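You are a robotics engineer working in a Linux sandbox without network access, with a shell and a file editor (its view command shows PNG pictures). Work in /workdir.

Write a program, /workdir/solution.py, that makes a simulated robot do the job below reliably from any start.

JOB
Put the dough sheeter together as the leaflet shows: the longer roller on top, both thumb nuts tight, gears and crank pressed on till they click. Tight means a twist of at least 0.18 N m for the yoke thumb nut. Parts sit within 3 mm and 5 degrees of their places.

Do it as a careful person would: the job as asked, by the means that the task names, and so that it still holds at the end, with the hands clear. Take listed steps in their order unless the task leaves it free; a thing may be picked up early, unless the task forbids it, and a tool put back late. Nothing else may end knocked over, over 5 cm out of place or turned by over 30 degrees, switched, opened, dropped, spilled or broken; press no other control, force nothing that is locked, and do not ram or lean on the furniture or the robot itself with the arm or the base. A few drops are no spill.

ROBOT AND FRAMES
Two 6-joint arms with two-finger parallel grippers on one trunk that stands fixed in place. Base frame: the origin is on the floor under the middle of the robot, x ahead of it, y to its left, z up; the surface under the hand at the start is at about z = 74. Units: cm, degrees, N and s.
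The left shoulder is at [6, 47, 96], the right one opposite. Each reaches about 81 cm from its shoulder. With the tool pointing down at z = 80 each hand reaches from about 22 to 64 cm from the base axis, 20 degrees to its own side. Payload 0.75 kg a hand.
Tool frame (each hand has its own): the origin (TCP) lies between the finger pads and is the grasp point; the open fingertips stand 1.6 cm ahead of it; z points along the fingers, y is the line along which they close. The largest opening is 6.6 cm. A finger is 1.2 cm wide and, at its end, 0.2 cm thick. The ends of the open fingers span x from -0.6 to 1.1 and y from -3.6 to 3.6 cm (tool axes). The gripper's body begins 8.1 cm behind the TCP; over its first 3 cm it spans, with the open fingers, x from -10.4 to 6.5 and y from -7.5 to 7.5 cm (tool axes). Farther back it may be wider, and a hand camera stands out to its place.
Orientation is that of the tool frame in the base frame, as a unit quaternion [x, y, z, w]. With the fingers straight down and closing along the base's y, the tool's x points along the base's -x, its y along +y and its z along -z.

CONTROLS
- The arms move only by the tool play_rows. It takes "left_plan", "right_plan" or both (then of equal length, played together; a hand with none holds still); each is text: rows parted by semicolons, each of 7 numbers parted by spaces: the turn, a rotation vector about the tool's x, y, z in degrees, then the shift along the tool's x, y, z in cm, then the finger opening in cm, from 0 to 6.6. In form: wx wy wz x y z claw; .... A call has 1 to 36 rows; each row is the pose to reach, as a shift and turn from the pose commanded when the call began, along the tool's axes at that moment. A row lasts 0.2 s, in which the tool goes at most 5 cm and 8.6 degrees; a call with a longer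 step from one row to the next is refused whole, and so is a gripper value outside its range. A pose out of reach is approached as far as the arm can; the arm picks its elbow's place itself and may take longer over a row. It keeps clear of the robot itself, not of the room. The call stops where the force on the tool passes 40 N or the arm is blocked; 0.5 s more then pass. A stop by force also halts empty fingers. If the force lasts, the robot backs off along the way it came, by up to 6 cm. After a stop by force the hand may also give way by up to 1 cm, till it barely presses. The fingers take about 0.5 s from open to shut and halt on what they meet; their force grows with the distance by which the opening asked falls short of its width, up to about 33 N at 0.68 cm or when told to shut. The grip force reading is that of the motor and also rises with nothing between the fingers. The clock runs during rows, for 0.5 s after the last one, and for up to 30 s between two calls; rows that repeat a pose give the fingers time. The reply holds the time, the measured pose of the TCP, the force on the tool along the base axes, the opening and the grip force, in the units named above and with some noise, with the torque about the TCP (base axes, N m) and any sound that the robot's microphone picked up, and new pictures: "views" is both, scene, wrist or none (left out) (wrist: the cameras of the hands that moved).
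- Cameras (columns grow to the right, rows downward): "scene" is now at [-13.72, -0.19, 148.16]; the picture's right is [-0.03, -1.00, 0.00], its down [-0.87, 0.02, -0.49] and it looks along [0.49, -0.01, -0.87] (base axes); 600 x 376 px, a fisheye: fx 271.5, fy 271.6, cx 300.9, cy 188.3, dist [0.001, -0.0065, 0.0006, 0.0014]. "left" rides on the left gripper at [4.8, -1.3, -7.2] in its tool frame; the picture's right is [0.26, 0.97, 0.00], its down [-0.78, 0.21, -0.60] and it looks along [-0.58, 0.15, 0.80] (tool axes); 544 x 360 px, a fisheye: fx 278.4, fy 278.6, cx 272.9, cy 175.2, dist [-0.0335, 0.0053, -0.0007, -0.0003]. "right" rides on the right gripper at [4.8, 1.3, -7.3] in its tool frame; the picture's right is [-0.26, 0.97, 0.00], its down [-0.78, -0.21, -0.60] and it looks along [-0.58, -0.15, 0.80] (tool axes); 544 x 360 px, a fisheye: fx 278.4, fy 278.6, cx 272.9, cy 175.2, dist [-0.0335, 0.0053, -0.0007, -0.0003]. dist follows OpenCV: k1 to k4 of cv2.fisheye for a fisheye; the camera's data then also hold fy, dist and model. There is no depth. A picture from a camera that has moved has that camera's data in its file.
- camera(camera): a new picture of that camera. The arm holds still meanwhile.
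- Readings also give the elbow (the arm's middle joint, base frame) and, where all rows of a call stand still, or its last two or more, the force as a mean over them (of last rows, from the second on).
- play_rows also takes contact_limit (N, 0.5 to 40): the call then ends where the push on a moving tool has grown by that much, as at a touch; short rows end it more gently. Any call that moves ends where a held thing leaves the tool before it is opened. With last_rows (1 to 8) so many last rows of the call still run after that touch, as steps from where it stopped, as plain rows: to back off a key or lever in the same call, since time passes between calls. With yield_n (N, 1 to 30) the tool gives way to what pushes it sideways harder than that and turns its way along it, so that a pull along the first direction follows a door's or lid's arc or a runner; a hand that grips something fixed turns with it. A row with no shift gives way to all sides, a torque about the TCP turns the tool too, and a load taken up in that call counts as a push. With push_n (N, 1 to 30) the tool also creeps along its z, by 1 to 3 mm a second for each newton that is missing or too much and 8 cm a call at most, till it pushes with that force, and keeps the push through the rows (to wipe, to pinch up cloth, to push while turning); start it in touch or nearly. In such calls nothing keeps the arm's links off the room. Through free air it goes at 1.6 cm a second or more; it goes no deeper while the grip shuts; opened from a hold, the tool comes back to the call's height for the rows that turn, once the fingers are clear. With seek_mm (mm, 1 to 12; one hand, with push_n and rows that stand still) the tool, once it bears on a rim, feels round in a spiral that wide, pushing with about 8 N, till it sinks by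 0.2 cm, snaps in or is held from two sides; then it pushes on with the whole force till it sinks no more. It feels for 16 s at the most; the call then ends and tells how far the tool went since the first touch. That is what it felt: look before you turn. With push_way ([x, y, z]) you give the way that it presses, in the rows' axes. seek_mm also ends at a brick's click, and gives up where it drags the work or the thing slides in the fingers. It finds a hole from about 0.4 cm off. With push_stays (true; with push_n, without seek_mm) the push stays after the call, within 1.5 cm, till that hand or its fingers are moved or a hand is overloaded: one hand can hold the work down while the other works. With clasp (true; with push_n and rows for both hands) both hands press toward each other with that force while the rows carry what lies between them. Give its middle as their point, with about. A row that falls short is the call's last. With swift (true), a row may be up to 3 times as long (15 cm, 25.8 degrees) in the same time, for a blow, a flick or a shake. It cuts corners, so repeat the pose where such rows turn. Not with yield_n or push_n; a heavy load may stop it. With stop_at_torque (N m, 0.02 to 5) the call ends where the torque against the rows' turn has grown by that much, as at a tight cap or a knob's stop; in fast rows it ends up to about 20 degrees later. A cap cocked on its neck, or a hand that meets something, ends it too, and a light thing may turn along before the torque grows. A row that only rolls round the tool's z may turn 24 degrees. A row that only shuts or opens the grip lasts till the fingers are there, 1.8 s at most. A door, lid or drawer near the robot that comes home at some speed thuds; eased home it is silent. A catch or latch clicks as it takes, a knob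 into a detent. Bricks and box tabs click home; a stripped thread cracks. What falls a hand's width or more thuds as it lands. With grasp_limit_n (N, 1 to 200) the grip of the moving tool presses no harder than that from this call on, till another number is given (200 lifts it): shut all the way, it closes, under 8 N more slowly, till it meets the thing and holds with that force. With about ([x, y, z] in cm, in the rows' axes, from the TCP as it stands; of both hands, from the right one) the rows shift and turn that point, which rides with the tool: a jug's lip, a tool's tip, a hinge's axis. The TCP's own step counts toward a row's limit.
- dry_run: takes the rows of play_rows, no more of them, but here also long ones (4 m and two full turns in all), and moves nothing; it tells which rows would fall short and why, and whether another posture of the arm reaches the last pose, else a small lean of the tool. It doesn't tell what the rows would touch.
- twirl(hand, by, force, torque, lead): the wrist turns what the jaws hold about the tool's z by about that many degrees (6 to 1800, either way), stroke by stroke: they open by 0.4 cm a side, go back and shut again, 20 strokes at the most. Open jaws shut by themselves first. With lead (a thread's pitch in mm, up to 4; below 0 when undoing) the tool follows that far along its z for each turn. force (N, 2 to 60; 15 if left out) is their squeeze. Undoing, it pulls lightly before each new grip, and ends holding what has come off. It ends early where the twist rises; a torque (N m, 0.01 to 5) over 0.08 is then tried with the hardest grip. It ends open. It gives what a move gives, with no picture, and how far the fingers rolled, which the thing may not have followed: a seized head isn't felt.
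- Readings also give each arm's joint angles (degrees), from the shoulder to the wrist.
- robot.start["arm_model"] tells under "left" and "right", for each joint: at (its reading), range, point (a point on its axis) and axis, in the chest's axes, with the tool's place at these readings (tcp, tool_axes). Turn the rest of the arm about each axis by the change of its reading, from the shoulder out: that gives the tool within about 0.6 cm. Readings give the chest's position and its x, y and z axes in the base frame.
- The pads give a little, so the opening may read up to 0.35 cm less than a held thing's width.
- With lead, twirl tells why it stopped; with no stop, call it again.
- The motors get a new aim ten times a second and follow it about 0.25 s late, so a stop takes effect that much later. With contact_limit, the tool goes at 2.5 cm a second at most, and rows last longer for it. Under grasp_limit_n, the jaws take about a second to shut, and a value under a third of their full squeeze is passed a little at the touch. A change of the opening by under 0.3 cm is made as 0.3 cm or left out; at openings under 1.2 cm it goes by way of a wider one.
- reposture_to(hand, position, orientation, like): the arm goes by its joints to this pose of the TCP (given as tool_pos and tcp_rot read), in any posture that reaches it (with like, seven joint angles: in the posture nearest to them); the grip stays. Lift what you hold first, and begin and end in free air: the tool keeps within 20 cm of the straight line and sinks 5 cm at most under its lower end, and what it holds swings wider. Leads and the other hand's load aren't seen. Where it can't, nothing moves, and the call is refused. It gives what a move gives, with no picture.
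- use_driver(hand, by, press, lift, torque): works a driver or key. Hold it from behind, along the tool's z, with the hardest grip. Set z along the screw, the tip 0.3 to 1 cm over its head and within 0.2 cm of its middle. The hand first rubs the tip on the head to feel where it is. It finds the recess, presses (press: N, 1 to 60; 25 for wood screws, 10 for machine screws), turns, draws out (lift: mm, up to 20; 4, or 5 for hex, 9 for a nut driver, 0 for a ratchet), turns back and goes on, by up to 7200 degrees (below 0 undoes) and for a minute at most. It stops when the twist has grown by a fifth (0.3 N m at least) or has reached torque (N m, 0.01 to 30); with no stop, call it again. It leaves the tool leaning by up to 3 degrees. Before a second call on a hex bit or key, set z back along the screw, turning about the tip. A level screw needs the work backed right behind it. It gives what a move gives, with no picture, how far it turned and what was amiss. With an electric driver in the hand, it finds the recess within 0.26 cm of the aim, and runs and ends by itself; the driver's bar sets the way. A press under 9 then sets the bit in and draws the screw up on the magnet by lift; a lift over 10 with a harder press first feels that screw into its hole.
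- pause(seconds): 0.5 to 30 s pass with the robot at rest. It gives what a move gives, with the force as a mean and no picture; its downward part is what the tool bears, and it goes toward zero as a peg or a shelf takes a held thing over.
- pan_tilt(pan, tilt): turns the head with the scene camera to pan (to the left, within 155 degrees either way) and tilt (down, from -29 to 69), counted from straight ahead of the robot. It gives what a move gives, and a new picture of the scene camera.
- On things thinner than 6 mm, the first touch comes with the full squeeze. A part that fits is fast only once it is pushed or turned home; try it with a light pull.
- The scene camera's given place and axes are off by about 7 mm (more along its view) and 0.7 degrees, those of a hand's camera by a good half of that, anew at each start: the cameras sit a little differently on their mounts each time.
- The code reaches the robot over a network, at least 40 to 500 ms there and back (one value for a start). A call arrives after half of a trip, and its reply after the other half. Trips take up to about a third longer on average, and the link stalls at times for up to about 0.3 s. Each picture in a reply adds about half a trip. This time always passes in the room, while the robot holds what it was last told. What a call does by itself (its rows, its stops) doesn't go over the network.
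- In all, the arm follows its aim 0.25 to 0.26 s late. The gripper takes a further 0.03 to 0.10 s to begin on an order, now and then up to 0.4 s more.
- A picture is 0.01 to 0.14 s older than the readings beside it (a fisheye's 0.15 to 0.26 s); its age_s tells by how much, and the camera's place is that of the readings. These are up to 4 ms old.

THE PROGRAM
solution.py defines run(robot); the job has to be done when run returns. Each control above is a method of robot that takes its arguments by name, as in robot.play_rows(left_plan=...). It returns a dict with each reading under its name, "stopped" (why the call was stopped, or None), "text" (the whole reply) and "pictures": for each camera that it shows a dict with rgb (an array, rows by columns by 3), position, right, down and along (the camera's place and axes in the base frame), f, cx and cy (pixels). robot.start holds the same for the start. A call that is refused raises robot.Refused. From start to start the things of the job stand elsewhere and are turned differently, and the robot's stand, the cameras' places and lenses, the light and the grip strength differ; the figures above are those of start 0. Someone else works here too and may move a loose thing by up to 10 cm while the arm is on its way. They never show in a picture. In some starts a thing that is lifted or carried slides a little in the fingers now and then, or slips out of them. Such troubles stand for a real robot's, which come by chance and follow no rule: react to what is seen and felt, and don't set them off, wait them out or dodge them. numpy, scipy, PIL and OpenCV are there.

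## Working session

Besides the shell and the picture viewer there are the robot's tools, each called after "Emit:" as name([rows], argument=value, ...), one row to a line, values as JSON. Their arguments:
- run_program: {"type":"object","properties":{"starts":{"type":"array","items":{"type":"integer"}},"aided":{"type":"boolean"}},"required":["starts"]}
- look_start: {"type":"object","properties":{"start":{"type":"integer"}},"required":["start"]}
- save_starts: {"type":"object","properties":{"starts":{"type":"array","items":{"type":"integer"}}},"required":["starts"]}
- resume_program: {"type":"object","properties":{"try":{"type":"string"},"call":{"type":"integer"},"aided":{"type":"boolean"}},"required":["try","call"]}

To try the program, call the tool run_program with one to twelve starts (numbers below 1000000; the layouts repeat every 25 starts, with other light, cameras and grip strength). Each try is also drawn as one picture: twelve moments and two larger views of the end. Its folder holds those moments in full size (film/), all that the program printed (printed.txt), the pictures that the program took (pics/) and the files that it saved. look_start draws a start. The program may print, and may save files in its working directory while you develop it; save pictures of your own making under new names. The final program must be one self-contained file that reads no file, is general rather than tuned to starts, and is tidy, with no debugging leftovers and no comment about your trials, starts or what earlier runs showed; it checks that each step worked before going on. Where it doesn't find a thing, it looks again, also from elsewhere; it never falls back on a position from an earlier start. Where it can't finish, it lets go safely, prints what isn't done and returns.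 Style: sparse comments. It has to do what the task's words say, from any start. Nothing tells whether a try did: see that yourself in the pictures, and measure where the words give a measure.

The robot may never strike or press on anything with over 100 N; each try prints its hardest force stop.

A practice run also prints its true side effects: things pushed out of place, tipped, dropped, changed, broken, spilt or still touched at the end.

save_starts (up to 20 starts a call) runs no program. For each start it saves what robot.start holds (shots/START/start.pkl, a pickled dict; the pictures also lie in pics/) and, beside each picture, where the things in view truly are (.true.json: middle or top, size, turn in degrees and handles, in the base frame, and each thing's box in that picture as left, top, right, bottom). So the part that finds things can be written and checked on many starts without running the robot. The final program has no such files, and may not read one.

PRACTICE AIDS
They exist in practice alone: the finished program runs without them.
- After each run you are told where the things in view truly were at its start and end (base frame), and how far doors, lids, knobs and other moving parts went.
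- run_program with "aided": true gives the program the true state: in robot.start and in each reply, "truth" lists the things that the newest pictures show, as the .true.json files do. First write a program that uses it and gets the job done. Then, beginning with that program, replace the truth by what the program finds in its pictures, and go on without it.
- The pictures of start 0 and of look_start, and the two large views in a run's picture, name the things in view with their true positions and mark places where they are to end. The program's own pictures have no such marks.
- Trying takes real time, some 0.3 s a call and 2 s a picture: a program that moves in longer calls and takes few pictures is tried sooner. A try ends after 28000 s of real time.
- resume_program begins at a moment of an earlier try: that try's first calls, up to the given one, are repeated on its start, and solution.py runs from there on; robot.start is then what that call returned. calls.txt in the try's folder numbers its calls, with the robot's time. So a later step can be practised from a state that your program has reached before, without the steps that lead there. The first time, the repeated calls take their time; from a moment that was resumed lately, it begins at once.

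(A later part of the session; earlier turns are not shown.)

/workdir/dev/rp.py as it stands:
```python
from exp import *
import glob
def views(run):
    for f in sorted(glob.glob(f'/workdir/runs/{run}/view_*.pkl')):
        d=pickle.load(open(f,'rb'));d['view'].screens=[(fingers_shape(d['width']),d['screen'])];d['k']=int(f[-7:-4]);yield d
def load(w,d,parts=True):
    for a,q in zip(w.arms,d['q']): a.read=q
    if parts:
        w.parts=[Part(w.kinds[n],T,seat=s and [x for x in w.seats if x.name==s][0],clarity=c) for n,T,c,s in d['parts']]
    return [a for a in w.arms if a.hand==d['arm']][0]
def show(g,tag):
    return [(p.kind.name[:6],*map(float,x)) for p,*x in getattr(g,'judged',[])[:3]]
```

```bash
cd /workdir && tail -n 60 runs/032_start1/log.txt | cut -c1-220 | head -48; cat dev/rep.sh dev/v1.py
```

```text
  feel 8.6 left 7.73 [-0.01 -0.08  7.73 -0.03  0.24 -0.25] [1.2 1.1 1.2]
  down 0.03 [ 0.03 -0.01  0.03 -0.26 -0.05 -0.14] [-0.8 -0.1  4.9]
  [view 39 seated]
  frame [-0.06  0.03  0.07  0.04 -0.06  0.2 ] q 0.65 191.88
  seated 0 0 0 short 0.0
  [view 40 seated]
  frame [-0.03 -0.05  0.    0.06 -0.12  0.08] q 0.66 319.48
  seated 0.54 82.95 0.92 short -0.0
== checkpoint s2 after call 119
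lower roller cost 20.99 left direct [56.5  30.52 76.63] t 318.9 call 119
  [view 41 table]
  hover [-0.09 -0.12 -0.06  0.08 -0.04 -0.01] 6.69 16
  at part [-0.13  0.07 -0.01 -0.1   0.34 -0.13] open 6.0
  width 3.55 of 3.6 z [-0.12 -0.23 -0.97] [-2.3  0.5  4.4]
  [view 42 hold]
  hold  [-0.08  0.01 -0.03 -0.02  0.   -0.24] q 0.66 | loose [-0.04 -0.   -0.09 -0.11  0.17 -0.28] 0.67
  [view 43 hold]
  hold  [-0.03  0.   -0.02 -0.   -0.05  0.05] q 0.69 | loose [ 0.06 -0.   -0.07 -0.03 -0.19  0.08] 0.68
  frame [-0.08 -0.03 -0.01 -0.    0.07  0.04] q 0.71 167.97
  short -0.0 z [ 0.83 -0.28 -0.48] left
  lined up [0.01 0.07 1.9  0.09 0.26 0.03]
  feel 1.7 left 1.59 [ 0.07 -0.08  1.59  0.71 -0.78 -0.57] [-4.1  5.   2.2]
  feel 1.7 left 1.61 [ 0.04 -0.04  1.61  0.08 -0.53 -1.09] [-0.1  0.  -3.3]
  feel 1.7 left 1.55 [ 0.06 -0.06  1.55  0.39 -0.38 -1.05] [-3.6  5.5  2. ]
  feel 1.7 left 1.49 [ 0.08 -0.05  1.49  0.47 -0.67 -1.54] [-3.2  5.3  2.6]
  feel 1.7 left 1.52 [ 0.1  -0.19  1.52  0.19 -0.52 -1.22] [-1.7  4.4  1.2]
  feel 1.7 left 1.47 [ 0.07 -0.1   1.47  0.47 -0.8  -1.52] [-3.3  4.7  1.8]
SETBACK lower roller the lower roller does not go in call 137
SETBACK lower roller he left arm stopped: stopped in row 9 (left hand): the arm was blocked call 138
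SETBACK lower roller e tool passed its limit at 40 N (the readings are from after the stop) call 139
SETBACK lower roller he left arm stopped: stopped in row 8 (left hand): the arm was blocked call 140
SETBACK lower roller he left arm stopped: stopped in row 8 (left hand): the arm was blocked call 141
SETBACK lower roller e tool passed its limit at 40 N (the readings are from after the stop) call 142
SETBACK lower roller he left arm stopped: stopped in row 8 (left hand): the arm was blocked call 143
FAILED Setback('the left arm stopped: stopped in row 8 (left hand): the arm was blocked; the commanded pose is now the measured one') call 143
Traceback (most recent call last):
  File "/workdir/dev/exp.py", line 20, in job
    try: w.assemble();note('DONE')
         ~~~~~~~~~~^^
  File "/workdir/dev/lib.py", line 2514, in assemble
    self.persist(self.fit, seat)
    ~~~~~~~~~~~~^^^^^^^^^^^^^^^^
  File "/workdir/dev/lib.py", line 2506, in persist
    raise Setback(str(setback)) from None
lib.Setback: the left arm stopped: stopped in row 8 (left hand): the arm was blocked; the commanded pose is now the measured one

SETBACK e tool passed its limit at 40 N (the readings are from after the stop) call 144
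SETBACK he left arm stopped: stopped in row 8 (left hand): the arm was blocked call 145
#!/bin/bash
# rep.sh run first last hand
python3 - "$@" <<'P'
import sys,re
run,a,b,h=sys.argv[1],int(sys.argv[2]),int(sys.argv[3]),sys.argv[4]
for blk in open(f'/workdir/runs/{run}/replies.txt').read().split('--- ')[1:]:
    n=int(blk.split()[0])
    if a<=n<=b:
        L=blk.split('\n');o=[re.sub(r"'\w+_plan': '[^']*'",'',L[0])[:70]]
        for l in L[1:]:
            m=re.match(h+r'_(tool_pos|width|wrist_force|joint angles|mean force|ft_torque): (.*)',l)
            if m and (len(sys.argv)>5 or m[1] not in('joint angles','ft_torque')): o.append(m[1][:5]+m[2].replace(' ',''))
            elif re.match('t:|heard|stopped',l): o.append(l[:90])
        print(*o)
P
from rp import *
# python v1.py run k,k,k [half] : logged views with the parts as believed
run=sys.argv[1];ks=eval('['+sys.argv[2]+']');half=int(sys.argv[3]) if len(sys.argv)>3 else 0
w=resume(f'{run}/ck_cal.pkl',None);ims=[]
for d in views(run):
    if d['k'] not in ks: continue
    arm=load(w,d);v=d['view'];t=w.parts[d['target']] if d['target'] is not None else None
    if d.get('held'): t=w.parts[d['held'][0]];t.pose=arm.tool@d['held'][1]
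    items=[(p.kind.shape,p.pose,(255,0,255),w.scenery([p])) for p in w.parts if half==0 or p is t]
    im=draw(v,items,at=t.centre,half=half,size=390,rot=False) if half and t else draw(v,items,sc=1.15,rot=False)
    cv2.putText(im,f'{d["k"]} {d.get("tag")}',(4,16),0,.55,(255,255,0),2);ims.append(im)
cv2.imwrite('../tmp/a.png',tile(ims,min(len(ims),5 if half else 3)))
```

View /workdir/runs/032_start1/film.png

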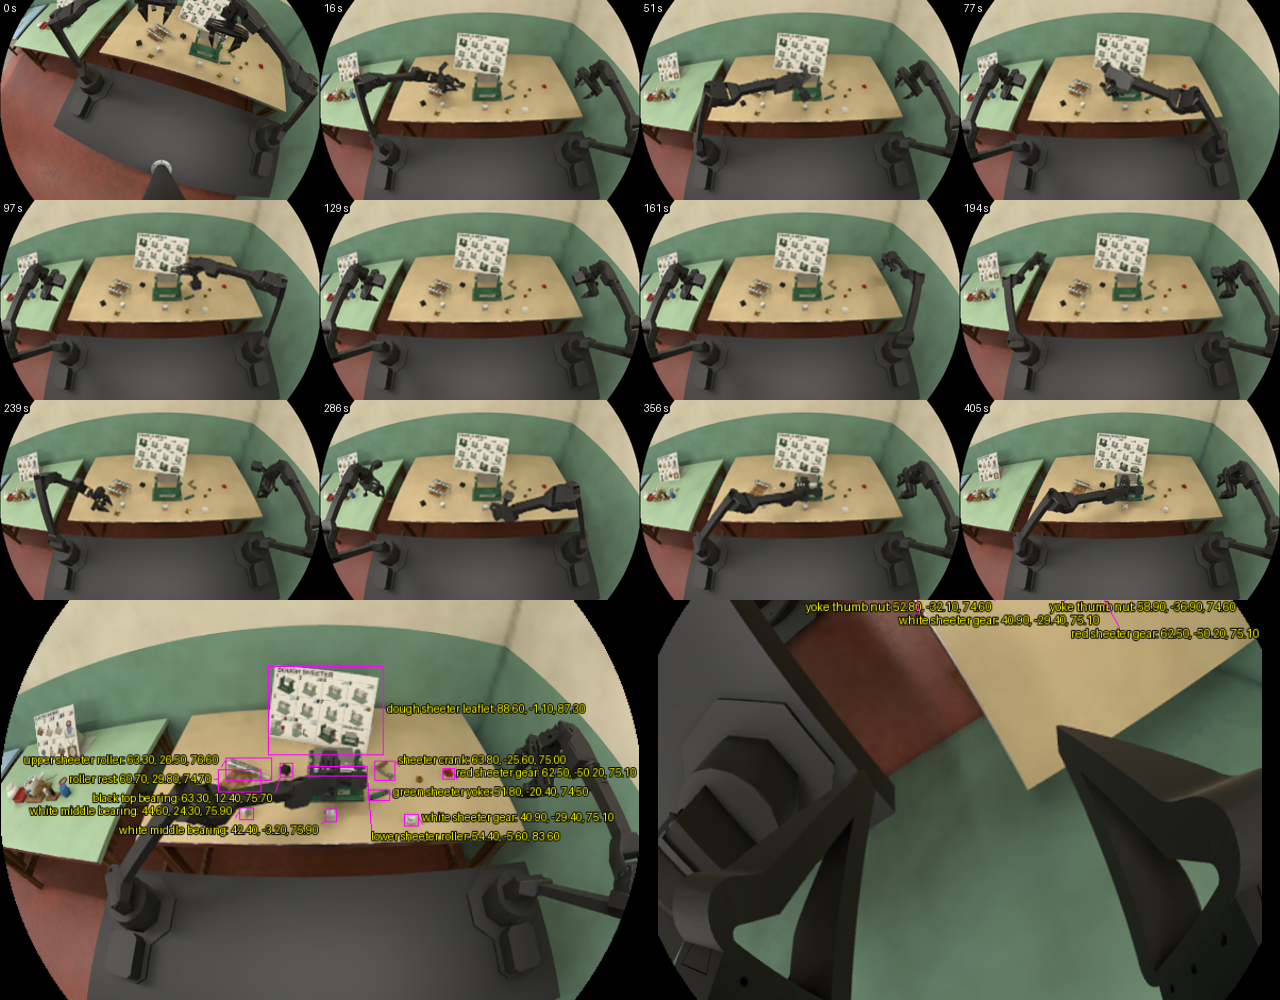

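```bash
cd /workdir && bash dev/rep.sh 032_start1 122 140 left j | cut -c1-330; cd dev && python v1.py 032_start1 42,43 0
```

```text
122 camera {'camera': 'left'}
123 play_rows {, 'contact_limit': 20} t: 337.7 tool_[57.27,31.51,77.64] wrist[-0.1,-0.1,0.9] ft_to[0.06,0.1,-0.05] width6.0 joint[12.1,52.1,0.0,62.7,13.5,69.3,-112.8]
124 play_rows {, 'grasp_limit_n': 200} t: 339.2 tool_[57.32,31.46,77.65] wrist[-2.3,0.5,4.4] mean [-0.89,0.77,4.67] ft_to[-0.01,-0.12,0.01] width3.55 joint[12.1,52.1,0.0,62.7,13.6,68.9,-112.8]
125 play_rows {} t: 341.7 tool_[57.83,32.69,82.71] wrist[2.1,-0.5,-6.1] mean [1.06,-0.3,-6.4] ft_to[-0.05,-0.11,0.04] width3.55 joint[10.8,48.6,0.0,59.3,12.8,76.5,-112.0]
126 camera {'camera': 'left'}
127 play_rows {} t: 346.6 tool_[53.03,-5.93,94.49] wrist[-2.1,3.2,-2.2] mean [-2.84,4.49,-2.93] ft_to[0.02,0.09,0.08] width3.55 joint[57.0,49.6,0.0,54.3,-62.7,37.0,-5.9]
128 camera {'camera': 'left'}
129 play_rows {} t: 349.8 tool_[53.06,-5.99,84.47] wrist[-3.1,3.8,-1.4] ft_to[0.03,0.03,0.09] width3.55 joint[57.2,59.2,0.0,55.2,-75.3,34.2,10.2]
130 play_rows {} t: 350.7 tool_[53.06,-6.0,84.43] wrist[-3.6,5.4,-1.6] ft_to[0.03,0.0,0.08] width3.55 joint[57.2,59.3,0.0,55.1,-75.4,34.1,10.2]
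131 play_rows {} t: 352.4 tool_[53.1,-6.15,84.09] wrist[-4.1,5.0,2.2] ft_to[0.31,0.05,0.07] width3.55 joint[57.3,60.0,0.0,54.9,-77.4,34.0,11.1]
132 play_rows {} t: 356.4 tool_[53.06,-6.1,84.11] wrist[-0.1,0.0,-3.3] ft_to[0.04,0.07,-0.13] width3.52 joint[57.1,59.4,0.0,56.0,-78.2,32.9,12.3]
133 play_rows {} t: 361.7 tool_[53.08,-6.11,84.05] wrist[-3.6,5.5,2.0] ft_to[0.21,0.0,-0.11] width3.52 joint[57.1,59.6,0.0,55.5,-77.4,33.1,11.3]
134 play_rows {} t: 368.6 tool_[53.1,-6.1,83.98] wrist[-3.2,5.3,2.6] ft_to[0.26,0.04,-0.07] width3.52 joint[57.0,59.5,0.0,56.1,-78.5,32.6,12.0]
135 play_rows {} t: 373.0 tool_[52.83,-6.0,84.04] wrist[-2.7,5.1,1.5] ft_to[0.2,0.02,-0.09] width3.52 joint[57.0,58.5,0.0,57.8,-79.6,32.0,13.3]
136 play_rows {} t: 377.5 tool_[53.12,-6.24,84.01] wrist[-1.7,4.4,1.2] ft_to[0.17,0.0,-0.17] width3.52 joint[57.1,59.8,0.0,55.2,-77.7,32.9,11.5]
137 play_rows {} t: 383.6 tool_[53.08,-6.17,83.95] wrist[-3.3,4.7,1.8] ft_to[0.2,0.04,-0.09] width3.52 joint[57.0,59.6,0.0,55.9,-78.7,32.7,12.1]
138 play_rows {} t: 385.9 tool_[52.51,-5.94,84.08] wrist[0.9,-2.5,-3.5] ft_to[0.01,0.06,0.03] width3.55 joint[57.4,59.0,0.0,54.5,-68.7,34.9,1.6] stopped in row 9 (left hand): the arm was blocked; the commanded pose is now the measured 
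139 play_rows {} t: 388.1 tool_[52.48,-5.9,84.15] wrist[1.2,-3.8,-1.4] ft_to[0.08,0.03,0.23] width3.55 joint[57.4,58.9,0.0,54.2,-67.3,35.1,0.4] stopped in row 8 (left hand): the force on the tool passed its limit at 40 N (the readings
140 play_rows {} t: 390.3 tool_[52.52,-5.9,84.2] wrist[2.4,-3.1,-2.6] ft_to[-0.06,0.08,0.0] width3.55 joint[57.3,58.8,0.0,54.0,-66.0,35.2,-0.7] stopped in row 8 (left hand): the arm was blocked; the commanded pose is now the measured 
```

```bash
cd /workdir && cat src/40_arm.py src/72_plan.py
```

```text
# ---------------------------------------------------------------- the arms

OPEN = 6.6
PARKED = np.array([-5, -35, 122, 0, 80, 0.0])
# How far the joints give to weight (degrees per N m) and to friction (degrees, and more per N m).
SAG = np.array([0, 0.135, 0.15, 0.5, 0.3, 0])
STICK = np.array([0.13, 0.35, 0.25, 0.17, 0.2, 0.25])
STICK_LOADED = np.array([0, 0.05, 0.06, 0, 0, 0])
GIVE = np.array([0.97, 0.15, 0.2, 0.75, 0.5, 2])
SCATTER = np.array([0.05, 0.12, 0.15, 0.12, 0.12, 0.15])


class Stopped(Setback):
    pass


class Arm:
    """One arm. Its readings are off by constant joint offsets, which the calibration finds."""

    def __init__(self, robot, hand, side):
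        self.robot, self.hand, self.side = robot, hand, side
        self.nominal = Chain(side, shift(robot.start['chest position']) @ shift([6, -47 * side, 0]))
        self.chain = self.nominal
        self.offsets = np.zeros(6)
        axes = [[-0.2562 * side, 0.9666, 0], [-0.776, -0.2057 * side, -0.5962], [-0.5762, -0.1528 * side, 0.8029]]
        self.design_mount = self.mount = twist(untwist(rigid(np.transpose(axes), [4.84, 1.27 * side, -7.26])))
        self.opening, self.load = OPEN, 0.0
        self.learned = np.zeros((2, 6))
        self.finger_shapes, self.sounds = {}, []
        self.lens = View(robot.start['pictures'][hand])
        self.note(robot.start)
        self.aim, self.lost = None, True
        self.way_out = None

    def note(self, reply):
        """Takes in a reply; the joint angles are sharpened with the other rounded readings."""
        self.reply = reply
        self.sounds += re.findall(r'^heard: (.*)', reply.get('text', ''), re.M)
        q = np.delete(np.array(self.reading('joint angles'), float), 2)
        tool = self.nominal.tool(q)
        turn = Rotation.from_quat(self.reading('tcp_rot')) * Rotation.from_matrix(tool[:3, :3]).inv()
        miss = np.r_[self.reading('tool_pos') - tool[:3, 3], turn.as_rotvec(degrees=True)]
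        noise = np.repeat([0.012, 0.05], 3)
        A = self.nominal.jacobian(q) / noise[:, None]
        self.read = q + np.linalg.solve(A.T @ A + np.eye(6) / 0.035 ** 2, A.T @ (miss / noise))

    def reading(self, name):
        return np.array(self.reply[f'{self.hand}_{name}'])

    @property
    def q(self):
        return self.read + self.offsets

    @property
    def tool(self):
        return self.chain.tool(self.q)

    @property
    def width(self):
        return float(self.reading('width'))

    def fingers(self):
        gap = round(self.width, 2)
        if gap not in self.finger_shapes:
            self.finger_shapes = {gap: fingers_shape(gap)}
        return self.finger_shapes[gap]

    def look(self):
        picture = self.robot.camera(camera=self.hand)['pictures'][self.hand]
        return View(picture, self.tool @ self.mount, [(self.fingers(), self.tool)])

    def reposed(self, read, view):
        """An earlier picture, placed by the present calibration."""
        tool = self.chain.tool(read + self.offsets)
        view.pose, view.screens = tool @ self.mount, [(view.screens[0][0], tool)]
        return view

    def lead(self, q, way):
        """How far the aim has to run ahead of joints that move one way (+1 or -1)."""
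        torques = self.chain.weight_torques(q, self.load)
        return (way * (STICK + STICK_LOADED * np.abs(torques)) - SAG * torques
                + np.where(way > 0, self.learned[1], self.learned[0]))

    def slack_aim(self):
        """The aim that leaves the arm where it stands, with no pull on its friction."""
        return self.read + (self.lead(self.q, np.ones(6)) + self.lead(self.q, -np.ones(6))) / 2

    def resume(self):
        """Gives the arm a known aim, where it stands. It has to be in free air."""
        aim = self.slack_aim()
        T = self.nominal.tool(aim)
        self.note(self.robot.reposture_to(
            hand=self.hand, position=T[:3, 3].tolist(), like=np.insert(aim, 2, 0).tolist(),
            orientation=Rotation.from_matrix(T[:3, :3]).as_quat().tolist()))
        self.aim, self.lost = aim, False

    def send(self, steps, **options):
        """Plays poses relative to the present aim."""
        rows = ';'.join(' '.join(f'{v:.4f}' for v in (*d[3:], *d[:3], self.opening)) for d in untwist(steps))
        self.note(self.robot.play_rows(**{f'{self.hand}_plan': rows}, **options))
        return self.reply['stopped']

    def play(self, aims, **options):
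        """Plays aims for the joints, with more rows between those that lie too far apart."""
        aims = np.vstack([self.aim, aims])
        T = self.nominal.tool(aims)
        d = untwist(inverse(T[:-1]) @ T[1:])
        turns = np.abs(np.diff(aims, axis=0))
        parts = np.where(turns[:, :5].any(1), np.maximum(norm(d[:, :3], axis=1) / 4.7, norm(d[:, 3:], axis=1) / 8.2), turns[:, 5] / 23)
        rows = np.vstack([np.linspace(a, b, int(n) + 2)[1:] for a, b, n in zip(aims, aims[1:], parts)])
        for batch in np.array_split(rows, -(-len(rows) // 36)):
            stopped = self.send(inverse(self.nominal.tool(self.aim)) @ self.nominal.tool(batch), **options)
            self.aim = self.read.copy() if stopped else batch[-1]
            if stopped:
                self.lost = True
                raise Stopped(f'the {self.hand} arm stopped: {stopped}')

    def follow(self, path, pace=3.5, rest=0, extra=0.0, **options):
        """Follows joint angles at pace (cm a row), with the aim led by what weight and friction take."""
        path = np.vstack([self.q, path])
        T = self.chain.tool(path)
        d = untwist(inverse(T[:-1]) @ T[1:])
        cost = np.max([norm(d[:, :3], axis=1), norm(d[:, 3:], axis=1) / 2.1, np.abs(np.diff(path, axis=0)).max(1) / 3], 0)
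        clock = np.r_[0, np.cumsum(cost / pace + 1e-9)]
        rows = int(clock[-1] + min(clock[-1], 1.5)) + 1
        speed = np.minimum(1, (np.minimum(np.arange(rows), np.arange(rows)[::-1]) + 1) / 2.5)
        times = np.r_[0, np.cumsum(speed)] / speed.sum() * clock[-1]
        path = np.column_stack([np.interp(times, clock, angles) for angles in path.T])
        leads = self.lead(path, 1), self.lead(path, -1)
        lead, anchor, way, aims = self.aim - self.read, path[0], np.zeros(6), []
        for k in range(1, len(path)):
            moves = np.abs(path[k] - anchor) > 0.03
            way = np.where(moves, np.sign(path[k] - anchor), way)
            anchor = np.where(moves, path[k], anchor)
            wanted = np.where(moves, np.where(way > 0, leads[0][k], leads[1][k]) + extra, lead)
            if k == 1 and np.abs(wanted - lead).max() > 0.5:
                aims.append(path[0] - self.offsets + lead + 0.75 * (wanted - lead))
            lead = wanted
            aims.append(anchor - self.offsets + lead)
        self.play(aims + aims[-1:] * rest, **options)
        return way

    def learn(self, goal, way):
        miss = np.clip(goal - self.q, -0.5, 0.5)
        self.learned += 0.2 * miss * [way < 0, way > 0]

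    def settle(self, goal, tolerance, axes=np.eye(3), point=TIP, tries=6):
        """Nudges joints until a point of the tool is within tolerance (shift and turn, along axes) of its goal."""
        extra = np.zeros((2, 6))
        for _ in range(tries):
            tool = self.tool
            turn = untwist(goal @ inverse(tool))[3:]
            miss = np.r_[(carry(goal, point) - carry(tool, point)) @ axes, turn @ axes] / tolerance
            if np.abs(miss).max() < 1:
                return True
            J = self.chain.jacobian(self.q)
            J = np.r_[axes.T @ (J[:3] + np.radians(np.cross(J[3:].T, tool[:3, :3] @ point)).T), axes.T @ J[3:]]
            J /= np.asarray(tolerance)[:, None]
            choices = []
            for used in lattice(*[[0, 1]] * 6)[1:]:
                A = J * used
                step = np.linalg.solve(A.T @ A + 0.3 * np.eye(6), A.T @ miss)
                step[np.abs(step) < 0.035] = 0
                noise = ((J * SCATTER * (step != 0)) ** 2).sum()
                choices.append((((J @ step - miss) ** 2).sum() + 0.3 * noise + 1e3 * (not step.any()), step))
            step = min(choices, key=lambda choice: choice[0])[1]
            wanted = self.q + step
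            way = self.follow([wanted], extra=np.where(step > 0, extra[1], extra[0]))
            extra += np.clip(wanted - self.q, -0.6, 0.6) * [way < 0, way > 0]
        return False

    def slide(self, goal, pace=1.5, **options):
        """Moves the tool straight to a pose."""
        path = self.chain.joints(glide(self.tool, goal))
        if slack(path).min() < -4 or np.abs(np.diff(np.vstack([self.q, path]), axis=0)).max() > 25:
            raise Setback(f'the {self.hand} arm cannot go straight there')
        return path[-1], self.follow(path, pace, **options)

    def back_out(self, pace=1.2):
        """Leaves a tight spot by the way that was noted on going in."""
        self.slide(self.way_out, pace, rest=2)
        if norm((self.tool - self.way_out)[:3, 3]) > 2.5:
            raise Setback(f'the {self.hand} hand is caught')
        self.way_out = None

    def push(self, force, at):
        """Presses from where the arm stands with a force (N, base axes) through a point. Returns the force felt.

        A hard push ends as a blocked arm, but only after it has come to its full force.
        """
        J = self.chain.jacobian(self.q)
        moment = np.cross(at - self.tool[:3, 3], force) / 100
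        try:
            self.play([self.slack_aim() + GIVE * (np.degrees(J[:3]).T @ force / 100 + J[3:].T @ moment)] * 4)
        except Stopped as stop:
            if 'left the tool' in str(stop):
                raise
            return force
        return -self.reading('mean force')

    def heard(self, *words):
        return any(word in sound for sound in self.sounds for word in words)

    def grip(self, opening, force=200):
        self.opening = float(np.clip(opening, 0, OPEN))
        if self.send(np.array([EYE]), grasp_limit_n=force):
            self.aim, self.lost = self.read.copy(), True


# ---------------------------------------------------------------- choosing arm and grip

HOVER = 5.5
RELAY_COST = 12


def posture_cost(arm, q, load=0.0):
    room = slack(q - arm.offsets)
    strains = (10 - room) / 5, (60 - q[..., 2]) / 15, (shoulder_torque(q, load) - LIFT_LIMIT + 0.5) / 0.45
    return np.where(room > 1.2, (np.maximum(0, strains) ** 2).sum(0), np.inf)


@dataclass(eq=False)
class Site:
    """Poses of a part that serve alike, each with a cost; at a seat also with the shift that takes the part clear."""
    poses: np.ndarray
    costs: np.ndarray
    seat: Seat = None
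    outs: np.ndarray = None

    def exits(self, tools, i):
        """Tool poses from which to come and to which to go, the best first."""
        if self.seat:
            return [shift(self.outs[i]) @ tools]
        back = -tools[..., :3, 2]
        return [shift(far * unit(back + up * Z)) @ tools for far, up in ((HOVER, 0.3), (HOVER, 0), (HOVER, 3), (2.5, 0))]


def table_site(kind, pose):
    return Site(pose @ kind.turns, np.zeros(len(kind.turns)))


def seat_site(seat, frame, turns=None):
    turns = next(t for t in (turns, seat.turns, seat.kind.turns) if t is not None)
    shorts = np.repeat(seat.shorts, len(turns))
    outs = -(seat.depth + 3 - shorts)[:, None] * (frame[:3, :3] @ seat.way)
    return Site(frame @ products(seat.short_by(seat.shorts), turns), 1.5 * shorts, seat, outs)


@dataclass
class Stance:
    """How an arm stands at a site: the part's pose, the tool's, and the tool's when it is clear."""
    cost: float = np.inf
    arm: Arm = None
    site: Site = None
    grip: Grips = None
    pose: np.ndarray = None
    tool: np.ndarray = None
    clear: np.ndarray = None


class Planner:
    """Chooses how to take one part to its seat: straight, or by laying it down and gripping it anew."""

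    def __init__(self, place, part):
        self.place, self.part, self.kind = place, part, part.kind
        self.obstacles, self.standing = place.obstacles(but=[part]), place.obstacles(but=[part], table=False)
        balls = hand_body(3.0).balls.reshape(-1, 4)
        self.hull = balls[ConvexHull(balls[:, :3]).vertices]

    def reach_costs(self, arm, site, grips):
        """For each pose of the site and each grip, by the joints and the table alone."""
        tools = site.poses[:, None] @ grips
        costs = np.full(tools.shape[:2], np.inf)
        above = (tools[..., 2, :3] @ self.hull[:, :3].T - self.hull[:, 3]).min(-1) + tools[..., 2, 3] > TABLE
        tools, i = tools[above], np.nonzero(above)[0]
        q, there = arm.chain.joints(tools), arm.chain.joints(site.exits(tools, i)[-1])
        shunned = sum(7 * np.exp(-(norm(tools[:, :3, :3] - T[:3, :3], axis=(1, 2)) / 0.5) ** 2) * (norm((tools - T)[:, :3, 3], axis=1) < 4)
                      for T in self.place.mishaps)
        strain = posture_cost(arm, np.array([q, there]), self.kind.weight).max(0)
        costs[above] = np.where(np.abs(there - q).max(-1) < 50, site.costs[i] + shunned + strain, np.inf)
        return costs

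    def stance(self, arm, site, grip):
        """The best pose of the site that leaves room for the hand."""
        costs = self.reach_costs(arm, site, grip.tools[None])[:, 0]
        body = hand_body(round(grip.widths + (0.5 if site.seat else SPARE), 1))
        order = [i for i in np.argsort(costs) if np.isfinite(costs[i])]
        tools = site.poses @ grip.tools
        best = Stance()
        for i in itertools.compress(order, self.obstacles.hand_gap(body, tools[order], 0.2) > 0.1):
            for k, clear in enumerate(site.exits(tools[i], i)):
                if costs[i] + k >= best.cost:
                    break
                way = glide(tools[i], clear, 1.0)
                q = arm.chain.joints(way)
                if slack(q - arm.offsets).min() < 1 or self.obstacles.gap(arm.chain, body, q, 0.2).min() < 0.1:
                    continue
                cost = costs[i] + k
                if not site.seat:
                    if self.kind.solid.hand_gap(body, inverse(site.poses[i]) @ glide(tools[i], clear, 0.3)[:12], 0.1).min() < 0.03:
                        continue
                    swept = self.standing.nearest(carry(way[1:] @ inverse(grip.tools), self.kind.outline[::5]))
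                    cost += 6 * (1 - self.standing.hand_gap(body, way, 1.0).min()) ** 2 + 15 * (swept.min() < 0)
                if cost < best.cost:
                    best = Stance(cost, arm, site, grip, site.poses[i], tools[i], clear)
        return best

    def makeshift_grips(self, count):
        """Random grips, for a part that lies awkwardly."""
        rng, pose = self.place.rng, self.part.pose
        points = carry(pose, self.kind.outline[rng.integers(len(self.kind.outline), size=(count, 2))].mean(1))
        points[:, 2] = rng.uniform(TABLE + 0.2, np.maximum(points[:, 2], TABLE + 0.6))
        tools = (shift(points) @ spin(Z, rng.uniform(0, 360, count)) @ spin(X, 180 + rng.normal(0, 12, count))
                 @ spin(Y, rng.uniform(-70, 60, count)) @ shift(-TIP))
        site, found = Site(pose[None], np.zeros(1)), NO_GRIPS
        for some in np.array_split(inverse(pose) @ tools, count // 4000):
            for arm in self.place.arms:
                grips = self.kind.makeshift_grips(some[np.isfinite(self.reach_costs(arm, site, some)[0])][:400])
                grips = grips[grips.gaps(self.obstacles, pose, SPARE, 0.2) > 0.1]
                found += grips[grips.gaps(self.kind.solid, EYE, SPARE, 0.1) > 0.05]
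            if len(found) > 300:
                break
        return found[np.argsort(found.costs)[:120]]

    def relay_sites(self, count):
        """Free places on the table, mostly where both arms reach."""
        rng, kind, n = self.place.rng, self.kind, 60 * count
        spots = np.c_[rng.uniform([23, -45], [60, 45], (n, 2)), np.full(n, TABLE)]
        far = np.max([norm(spots - arm.chain.base[:3, 3], axis=1) for arm in self.place.arms], 0)
        clear = self.place.seen_clear()
        spots = spots[(rng.random(n) < np.where(far < 66, 1, 0.08)) & self.place.cell_values(clear, spots)]
        rests = np.array(kind.rests)[np.maximum(0, rng.integers(-2, len(kind.rests), len(spots)))]
        poses = shift(spots) @ spin(Z, rng.uniform(0, 360, len(spots))) @ rests
        points = kind.outline[::len(kind.outline) // 30]
        free = (T for T in poses if self.standing.nearest(carry(T, points)).min() > 3 and self.place.cell_values(clear, carry(T, points)).all())
        return [table_site(kind, T) for T in itertools.islice(free, count)]

    def search(self, sites, grips, holder=None):
        """The cheapest chain of grips from the first site to the last: its cost and its first two stances.

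        With a holder, the part is in that arm's hand, by the last of the grips.
        """
        arms = self.place.arms
        holds = list(itertools.product(arms, range(len(grips))))
        costs = np.array([np.concatenate([self.reach_costs(arm, site, grips.tools).min(0) for arm in arms]) for site in sites])
        fees = np.array([RELAY_COST + 0.03 * norm((site.poses[0] - sites[-1].poses[0])[:3, 3]) for site in sites[:-1]] + [0])
        costs[-1, np.tile(grips.costs, len(arms)) >= MAKESHIFT] = np.inf
        stances = {}
        if holder:
            hold = holds.index((holder, len(grips) - 1))
            costs[:, np.arange(len(holds)) % len(grips) == len(grips) - 1] += np.where(np.array(arms) == holder, 0, np.inf)
            costs[0] = np.where(np.arange(len(holds)) == hold, 0, np.inf)
            stances[0, hold] = None
        for _ in range(1500):
            ahead = np.r_[np.full(len(sites) - 1, np.inf), 0]
            for _ in range(4):
                onward = (costs + (ahead + fees)[:, None])[1:]
                totals = costs + np.tile(grips.costs, len(arms)) + onward.min(0)
                ahead[:-1] = totals[:-1].min(1)
            if not np.isfinite(ahead[0]):
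                break
            chain, at = [], 0
            while at != len(sites) - 1 and len(chain) < 8:
                hold = totals[at].argmin()
                chain += [(at, hold), (1 + onward[:, hold].argmin(), hold)]
                at = chain[-1][0]
            unchecked = [link for link in chain[:1] + chain[:0:-1] if link not in stances]
            if not unchecked:
                return ahead[0], stances[chain[0]], stances[chain[1]]
            for at, hold in unchecked:
                arm, k = holds[hold]
                stances[at, hold] = self.stance(arm, sites[at], grips[k])
                costs[at, hold] = stances[at, hold].cost
                if stances[at, hold].pose is None:
                    break
        return np.inf, None, None

    def fetch(self, seat):
        """The cost of bringing the part from the table to the seat, and how to take it up."""
        start, goal, grips = table_site(self.kind, self.part.pose), seat_site(seat, self.place.frame), self.kind.grips
        best = self.search([start, goal], grips)
        for relays, samples, good in ((60, 12000, RELAY_COST), (120, 120000, 1e3)):
            if best[0] > good:
                found = self.search([start, *self.relay_sites(relays), goal], grips + self.makeshift_grips(samples))
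                best = min(best, found, key=lambda plan: plan[0])
        return best

    def onward(self, arm, seat, firm=True):
        """Where to take the part that an arm holds: to its seat, or to a place on the table."""
        firm = firm and self.kind.holds_firmly(inverse(self.part.grasp))
        held = Grips(inverse(self.part.grasp)[None], arm.width, 0 if firm else MAKESHIFT)
        goal = seat_site(seat, self.place.frame)
        stance = self.stance(arm, goal, held[0]) if firm else Stance()
        for relays in (80, 240):
            if stance.cost > 2 * RELAY_COST:
                found = self.search([goal, *self.relay_sites(relays), goal], self.kind.grips + held, arm)
                stance = found[2] or stance
                if found[2]:
                    break
        return stance

    def aside(self, arm):
        """Where to lay down the part that an arm holds, and be done with it."""
        held = Grips(inverse(self.part.grasp), arm.width, 0)
        return min([Stance()] + [self.stance(arm, site, held) for site in self.relay_sites(60)], key=lambda stance: stance.cost)
```

View /workdir/tmp/a.png

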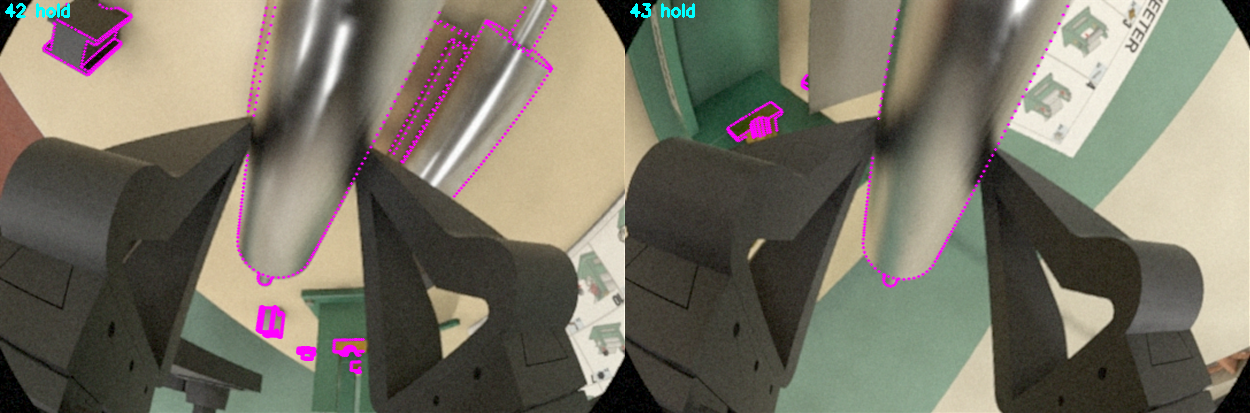

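```bash
cd /workdir && cat src/60_kinds.py
```

```text
# ---------------------------------------------------------------- the parts

SPARE = 0.7
MAKESHIFT = 14
TILTS = np.arange(-60, 61, 7.5)
LEANING = (TILTS / 30) ** 2


def grip_poses(point, closing, toward, tilts, slant=0.5):
    """Tool poses with the fingertips at a point, tilted about the line that they close along."""
    upright = rigid(np.column_stack([np.cross(closing, toward), closing, toward]), point)
    back = shift(-slant * np.abs(np.sin(np.radians(tilts)))[:, None] * toward)
    return back @ upright @ spin(Y, tilts) @ shift(-TIP)


def turns_about(axis, step):
    return spin(axis, np.arange(0, 360, step))


def products(a, b):
    return (a[:, None] @ b[None]).reshape(-1, 4, 4)


def flips(height):
    return np.array([EYE, shift(height * Z) @ spin(X, 180)])


@dataclass
class Grips:
    """Tool poses in a part's axes, with the part's width between the fingers and a cost for each."""
    tools: np.ndarray
    widths: np.ndarray
    costs: np.ndarray

    def __post_init__(self):
        self.widths, self.costs = (np.broadcast_to(a, self.tools.shape[:-2]) for a in (self.widths, self.costs))

    def __getitem__(self, i):
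        return Grips(self.tools[i], self.widths[i], self.costs[i])

    def __add__(self, other):
        return Grips(*map(np.concatenate, zip(vars(self).values(), vars(other).values())))

    def __len__(self):
        return len(self.tools)

    def gaps(self, obstacles, pose, spare, enough):
        gaps = np.zeros(len(self))
        for width in np.unique(self.widths):
            same = self.widths == width
            gaps[same] = obstacles.hand_gap(hand_body(round(width + spare, 1)), pose @ self.tools[same], enough)
        return gaps


NO_GRIPS = Grips(np.zeros((0, 4, 4)), 0, 0)


class Kind:
    """What parts of one kind have in common.

    turns are the moves that leave a part the same to the fingers, rests the ways it can lie on the table.
    """

    def __init__(self, name, colour, shape, bulk, turns, rests, grips=(), weight=0.03, painted=None):
        self.name, self.colour, self.shape, self.bulk, self.turns, self.weight = name, colour, shape, bulk, turns, weight
        self.painted = painted or shape.solids
        self.solid = Obstacles(bulk)
        self.outline = shape.points[::max(1, len(shape.points) // 400)]
        corners = np.vstack(shape.solids)
        self.rests = [shift(-np.r_[carry(T, shape.centre)[:2], carry(T, corners)[:, 2].min()]) @ T for T in rests]
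        grips = sum(grips, NO_GRIPS)
        self.grips = grips[grips.gaps(self.solid, EYE, 0.5, 0.1) > 0.05]

    def alike(self, a, b):
        d = untwist(inverse(a) @ b @ self.turns)
        return ((norm(d[:, :3], axis=1) < 1) & (norm(d[:, 3:], axis=1) < 21)).any()

    def upright(self, pose):
        return (pose @ self.turns)[:, 2, :3].dot(self.rests[0][2, :3]).max() > 0.95

    def holds_firmly(self, tool):
        """Whether a tool pose is much like one of the grips that serve at the seat."""
        proper = products(self.turns, self.grips.tools[self.grips.costs < MAKESHIFT])
        return ((norm(carry(proper, TIP) - carry(tool, TIP), axis=1) < 0.8) & (np.abs(proper[:, :3, 1] @ tool[:3, 1]) > 0.95)).any()

    def makeshift_grips(self, tools):
        """Those of any tool poses that would hold the part, centred on it, and dearer the less square they are."""
        line = np.arange(-3.2, 3.21, 0.08)
        points = carry(tools, TIP - 0.2 * Z + line[:, None] * Y)
        inside = self.solid.nearest(points) < 0
        ends = np.c_[inside.argmax(1), len(line) - 1 - inside[:, ::-1].argmax(1)]
        touches = np.take_along_axis(points, ends[..., None], 1)
        normals = unit(np.stack([self.solid.nearest(touches + 0.2 * a) - self.solid.nearest(touches - 0.2 * a)
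                                 for a in np.eye(3)], -1))
        slant = angle_between(normals * [[-1], [1]], tools[:, None, :3, 1]).max(1)
        tools = tools @ shift(line[ends].mean(1)[:, None] * Y)
        x, y, z = np.moveaxis(carry(inverse(tools), self.outline[::2]) - TIP, -1, 0)
        widths = 2 * np.where((z < 0.1) & (np.abs(x) < 0.7 - 0.35 * z), np.abs(y) + 0.1 * z, 0).max(1)
        grips = Grips(tools, np.ceil(4 * widths) / 4, MAKESHIFT + slant / 2.5 + norm(touches.mean(1) - self.shape.centre, axis=1))
        return grips[inside.any(1) & (slant < 47) & (widths > 0.3) & (widths < OPEN - SPARE - 0.25)]


HALF_TURNS = turns_about(Z, 180)


def bearing_kind(name, colour, height, top, bottom, level):
    grips = [Grips(grip_poses(level * Z, X, -Z, TILTS), 2.3, LEANING)]
    grips += [Grips(grip_poses(height / 2 * Z, closing, -Z, np.arange(45, 316, 15), 0) @ shift(height / 5 * Z), width, 5)
              for closing, width in ((X, 2.3), (Y, 3.6))]
    bulk = [crate((-1.15, 1.15), (-1.2, 1.2), (0, height))] + [crate((s * 0.87, s * 1.15), (-1.8, 1.8), (0, height)) for s in SIDES]
    same = top == bottom
    return Kind(name, colour, bearing_shape(height, top, bottom), bulk,
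                products(HALF_TURNS, flips(height)) if same else HALF_TURNS,
                [EYE, spin(Y, 90), spin(X, 90)] + [spin(X, 180)] * (not same), grips)


def roller_kind(name, end):
    grips = [Grips(grip_poses([-deep, 0, along], s * Y, -X, TILTS[2:-2], 0), 3.6, LEANING[2:-2] + along ** 2 + 6 * (0.6 - deep))
             for s in SIDES for along in (-1.5, 0, 1.5) for deep in (0.3, 0.6)]
    bulk = [rod(1.8, -BARREL * Z, BARREL * Z), rod(0.6, -JOURNAL * Z, end * Z)]
    return Kind(name, 'steel', roller_shape(end), bulk, turns_about(Z, 7.5), [spin(X, 90)], grips, weight=0.3)


def yoke_kind():
    grips = [Grips(grip_poses([0, y, 0.22], X, -Z, TILTS), 1.8, LEANING + abs(y)) for y in (0, -1.5, 1.5)]
    grips += [Grips(grip_poses(0.5 * (Z - X), s * Z, -X, TILTS[::2]), 1.0, 4) for s in SIDES]
    return Kind('yoke', 'green', yoke_shape(), [crate((-0.9, 0.9), (-4, 4), (0, 1))], products(HALF_TURNS, flips(1)),
                [EYE, spin(Y, 90)], grips)


def nut_kind():
    grips = [Grips(grip_poses(0.25 * Z, X, -Z, TILTS, 0.4), 2.5, LEANING),
             Grips(grip_poses(0.6 * Z - 0.4 * X, Z, -X, TILTS[8:9]), 1.2, MAKESHIFT)]
    return Kind('thumb nut', 'brass', nut_shape(), [rod(1.26, (0, 0, 0), 1.2 * Z)], products(turns_about(Z, 15), flips(1.2)),
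                [EYE, spin(X, 90)], grips)


def gear_kind(name, colour):
    grips = [Grips(grip_poses(1.2 * Z, X, -Z, TILTS), 2.06, LEANING / 2),
             Grips(grip_poses(1.7 * Z, X, -Z, np.array([-100, -90, -75, 75, 90, 100]), 0) @ shift(0.4 * Z), 2.06, 4),
             Grips(grip_poses(0.45 * Z, X, -Z, np.arange(-180, 180, 15), 0) @ shift(0.25 * Z), 4.3, MAKESHIFT)]
    return Kind(name, colour, gear_shape(), [rod(2.17, (0, 0, 0), 0.95 * Z), rod(1.03, 0.95 * Z, 2.2 * Z)],
                turns_about(Z, 12), [EYE, spin(X, 180), spin(X, 132), spin(X, 90)], grips)


def crank_kind():
    steep = np.arange(0, 91, 7.5)
    grips = [Grips(grip_poses([0, -0.35 * t, level], s * X, -Z, -s * t * steep), 2.1, 8 * (level - 0.65) + (steep / 60) ** 2)
             for s in SIDES for t in SIDES for level in (0.65, 0.85)]
    grips += [Grips(grip_poses([3, 0.55 * t, 0.25], s * Z, t * Y, TILTS), 0.5, MAKESHIFT + LEANING) for s in SIDES for t in SIDES]
    grips += [Grips(grip_poses([6, 0, level], s * X, -Z, np.arange(-135, 136, 15), 0) @ shift(0.45 * Z), 1.88, MAKESHIFT + level / 4)
              for s in SIDES for level in (2, 3.5)]
    bulk = [rod(1.06, (0, 0, 0), 1.4 * Z), crate((0, 6.9), (-0.75, 0.75), (0, 0.5)), rod(0.95, (6, 0, 0.5), (6, 0, 6))]
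    shape = crank_shape()
    return Kind('crank', 'wood', shape, bulk, EYE[None], [spin(X, 90) @ spin(Z, -1), spin(X, -90) @ spin(Z, 1), EYE],
                grips, weight=0.07, painted=shape.solids[2:])


def make_kinds():
    rest = rest_shape()
    kinds = [bearing_kind('bottom bearing', 'brass', 1.4, 1, 0, 0.25), bearing_kind('middle bearing', 'white', 3.7, 1, 1, 2.15),
             bearing_kind('top bearing', 'black', 3.4, 0, 1, 2.15), roller_kind('lower roller', 10.75),
             roller_kind('upper roller', 12.25), yoke_kind(), nut_kind(), gear_kind('white gear', 'white'),
             gear_kind('red gear', 'red'), crank_kind(),
             Kind('roller rest', 'wood', rest, [crate(*np.c_[s.min(0), s.max(0)]) for s in rest.solids], HALF_TURNS, [EYE])]
    return {kind.name: kind for kind in kinds}


@dataclass(eq=False)
class Part:
    kind: Kind
    pose: np.ndarray
    grasp: np.ndarray = None
    seat: 'Seat' = None
    stuck: bool = False
    clarity: float = 0

    @property
    def centre(self):
        return carry(self.pose, self.kind.shape.centre)

    def matches(self, other):
        return other.kind is self.kind and self.kind.alike(self.pose, other.pose)


@dataclass(eq=False)
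class Catch:
    """A rim on which a part may snag, so far short of its seat.

    The part passes it leaning by a twist, and feels for the way by swaying; both are in the frame's axes.
    """
    distance: float
    sways: np.ndarray
    lean: np.ndarray = 0


@dataclass(eq=False)
class Seat:
    """Where a part belongs, in the frame's axes.

    It goes in along way, is guided for the last depth cm and is let go at one of the shorts.
    """
    name: str
    kind: Kind
    pose: np.ndarray
    way: np.ndarray
    depth: float
    catches: list
    shorts: tuple = (0,)
    turns: np.ndarray = None

    @property
    def snaps(self):
        return bool(self.way[1])

    def short_by(self, distance):
        return shift(-np.asarray(distance, float)[..., None] * self.way) @ self.pose


def make_seats(kinds):
    """In the leaflet's order."""
    x, y, z, roll, pitch, yaw = np.eye(6)

    def pair(name, place, level, top, last=None, **more):
        return [Seat(f'{word} {name}', kinds[name], shift([place, s * CHEEK, level]) @ spin(Z, 90), -Z, top - level,
                     [Catch(top - level, np.array([x, y, 6 * yaw]))] + ([last(s)] if last else []), **more)
                for word, s in (('left', 1), ('right', -1))]

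    def barrel_end(side):
        return Catch(1.7, np.array([0.5 * x, y, 6 * roll]), side * (0.25 * y + 1.5 * roll))

    def pin(side):
        return Catch(1.0, np.array([x, 0.5 * y + np.degrees(0.5 / STUD) * yaw, 0 * x]))

    def roller(name, level):
        return [Seat(name, kinds[name], shift(level * Z) @ spin(X, 90), -Z, POST_TOP + 1.8 - level,
                     [Catch(1.7, np.array([0.5 * x, y, 3 * yaw]))])]

    def on_shaft(name, place, level, depth, *catches, **more):
        return [Seat(name, kinds[name], shift([0, place, level]) @ spin(X, 90), Y, depth,
                     [Catch(depth, np.array([x, z, 6 * pitch])), *catches], **more)]

    teeth = Catch(0.95, np.array([45 * pitch, 0.5 * z, 0.5 * x]))
    drops = tuple(np.arange(0, 3.6, 0.35))
    return (pair('bottom bearing', 0, SLOT_FLOOR, POST_TOP, shorts=drops) + roller('lower roller', LOWER_AXIS)
            + pair('middle bearing', 0, LOWER_AXIS, POST_TOP, barrel_end) + roller('upper roller', UPPER_AXIS)
            + pair('top bearing', 0, UPPER_AXIS, POST_TOP, barrel_end)
            + pair('yoke', 0, POST_TOP, STUD_TOP, pin) + pair('thumb nut', -STUD, POST_TOP + 1, STUD_TOP)
            + on_shaft('white gear', -JOURNAL, LOWER_AXIS, 2.0) + on_shaft('red gear', -JOURNAL, UPPER_AXIS, 3.5, teeth)
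            + on_shaft('crank', -JOURNAL - 2.2, UPPER_AXIS, 1.3, turns=turns_about(Z, 15)))
```

```bash
cd /workdir && sed -n '/checkpoint s2/,/checkpoint s3/p;/checkpoint s5/,/checkpoint s6/p' runs/032_start4/log.txt | cut -c1-200; sed -n 1,60p src/20_shapes.py | grep -n "BARREL\|CHEEK"; grep -n "BARREL *=\|CHEEK *=\|BARREL,\|CHEEK," src/*.py
```

```text
== checkpoint s2 after call 105
lower roller cost 13.69 left direct [60.27 31.27 76.61] t 325.8 call 105
  [view 36 table]
  hover [ 0.1   0.03  0.01 -0.04  0.02 -0.02] 7.47 16
  at part [ 0.09  0.02  0.03 -0.39  0.13  0.1 ] open 6.0
  width 3.53 of 3.6 z [ 0.21  0.31 -0.93] [ 1.1 -1.6  3.7]
  heave [ 25.14  52.81  62.26 -24.58  63.13  92.1 ] [ 25.14  52.81  51.26 -22.8   73.21  87.35] [ 25.14  52.81  63.05 -21.92  94.2   84.45] [10.85 10.06]
  [view 37 hold]
  hold  [ 0.13 -0.02  0.05 -0.08 -0.01 -0.03] q 0.67 | loose [ 0.38 -0.02 -0.03 -0.11 -0.51  0.18] 0.68
  [view 38 hold]
  hold  [ 0.   -0.    0.01  0.   -0.04  0.13] q 0.7 | loose [ 0.    0.    0.02  0.15 -0.09  0.11] 0.7
  frame [-0.1  -0.04 -0.03  0.05  0.11  0.01] q 0.71 139.87
  short -0.0 z [ 0.9  -0.37 -0.24] left
  lined up [-0.08 -0.07  2.02 -0.24  0.11  0.24]
  feel 1.7 left 1.51 [ 0.04 -0.16  1.51 -0.98 -0.06  0.21] [-3.1  3.6  2.6]
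  feel 1.7 left 0.8 [-0.04  0.25  0.8   0.26  0.24  0.29] [ 0.  -0.5 -6.1]
  down -0.09 [ 0.08  0.03 -0.09  0.35 -0.03  0.3 ] [-7.4  8.2  1.8]
  [view 39 seated]
  frame [-0.11 -0.02 -0.04  0.13  0.   -0.03] q 0.66 192.24
  seated 0.67 59.97 0 short -0.02
== checkpoint s3 after call 124
== checkpoint s5 after call 161
upper roller cost 25.0 left relay [64.81 24.98 76.59] t 478.1 call 161
  [view 49 table]
  hover [ 0.42 -0.28 -0.05  0.02  0.06 -3.48] 7.86 16
upper roller cost 38.16 left relay [65.23 24.7  76.53] t 493.1 call 164
  [view 50 table]
  hover [-0.14 -0.23  0.15  0.1  -0.09 -2.37] 7.83 15
  at part [ 0.08 -0.    0.1  -0.5   0.02  0.73] open 3.65
  width 0.0 of 1.25 z [ 0.49 -0.31 -0.82] [-5.2  2.2  3.2]
SETBACK upper roller the upper roller is not gripped as meant call 172
upper roller cost 33.2 left relay [65.1  24.47 76.61] t 537.2 call 181
  [view 54 table]
  hover None None 15
upper roller cost 38.46 left relay [65.33 24.59 76.61] t 559.5 call 189
  [view 57 table]
  hover [-0.02  0.02  0.01  0.16 -0.07  0.05] 8.55 16
  at part [-0.04 -0.03  0.1   0.14 -0.08 -0.12] open 6.0
  width 3.53 of 3.6 z [ 0.29 -0.03 -0.96] [-3.2  0.6  2.9]
  heave [ 21.27  60.38  45.83  -5.48  57.05 -98.79] [ 21.27  60.38  34.83  -4.96  68.01 -99.92] [ 21.27  60.38  49.25 -21.44 119.55 -80.63] [11.78 10.24]
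  [view 58 hold]
  hold  [ 0.   -0.02  0.01 -0.    0.16  0.1 ] q 0.76 | loose [-0.04 -0.01  0.03 -0.01  0.27  0.09] 0.76
  laid [36.65  3.64 75.81] [-0.02  0.04 -0.12  0.15  0.1   0.04] [-0.5  3.2  0.1]
  [view 59 table]
upper roller cost 0.85 right direct [36.41  2.07 75.75] t 602.0 call 202
  [view 60 table]
  hover [ 0.34 -0.14  0.03  0.06 -0.01 -1.53] 6.7 16
  at part [-0.08 -0.02  0.07  0.06  0.17  0.08] open 6.0
  width 3.53 of 3.6 z [ 0.24  0.39 -0.89] [-2.2 -3.6  1.7]
  [view 61 hold]
  hold  [-0.05  0.02  0.06  0.03  0.4  -0.6 ] q 0.71 | loose [-0.16  0.    0.12  0.19  0.35 -0.57] 0.73
  [view 62 hold]
  hold  [ 0.01 -0.    0.01 -0.01 -0.12 -0.09] q 0.69 | loose [ 0.02 -0.01  0.05 -0.05 -0.84 -0.25] 0.69
  frame [ 0.02 -0.03  0.02 -0.04  0.04 -0.07] q 0.73 170.98
  short -0.0 z [ 0.46  0.37 -0.81] right
  lined up [-0.01  0.06  1.98  0.45  0.11  0.1 ]
  feel 1.7 left 0.77 [-0.12 -0.11  0.77 -0.1   0.28  0.15] [ 0.3  0.  -1.5]
  down -0.0 [ 0.01 -0.14 -0.    0.18 -0.21  0.18] [-1.9 -2.8  3.5]
  [view 63 seated]
  frame [ 0.01 -0.    0.01 -0.03 -0.03 -0.06] q 0.71 379.53
  seated 0.67 110.59 0.94 short -0.02
== checkpoint s6 after call 221
src/20_shapes.py:100:CHEEK, STUD, POST_TOP, STUD_TOP = 7.4, 2.7, 14.8, 17.0
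src/20_shapes.py:153:BARREL, JOURNAL = 6.2, 8.75
src/20_shapes.py:157:    return Shape([drum(1.8, (-BARREL, BARREL)), drum(0.6, (BARREL, JOURNAL), n=16), drum(0.6, (-JOURNAL, -BARREL), n=16),
src/50_room.py:39:        bulk += [rod(0.3, (x, s * CHEEK, 14), (x, s * CHEEK, top)) for x, top in ((-STUD, STUD_TOP), (STUD, 15.8))]
src/60_kinds.py:227:        return [Seat(f'{word} {name}', kinds[name], shift([place, s * CHEEK, level]) @ spin(Z, 90), -Z, top - level,
src/71_survey.py:23:                    lattice([-STUD, STUD], [-CHEEK, CHEEK], [3, 6, 9, 12, 14])])
```

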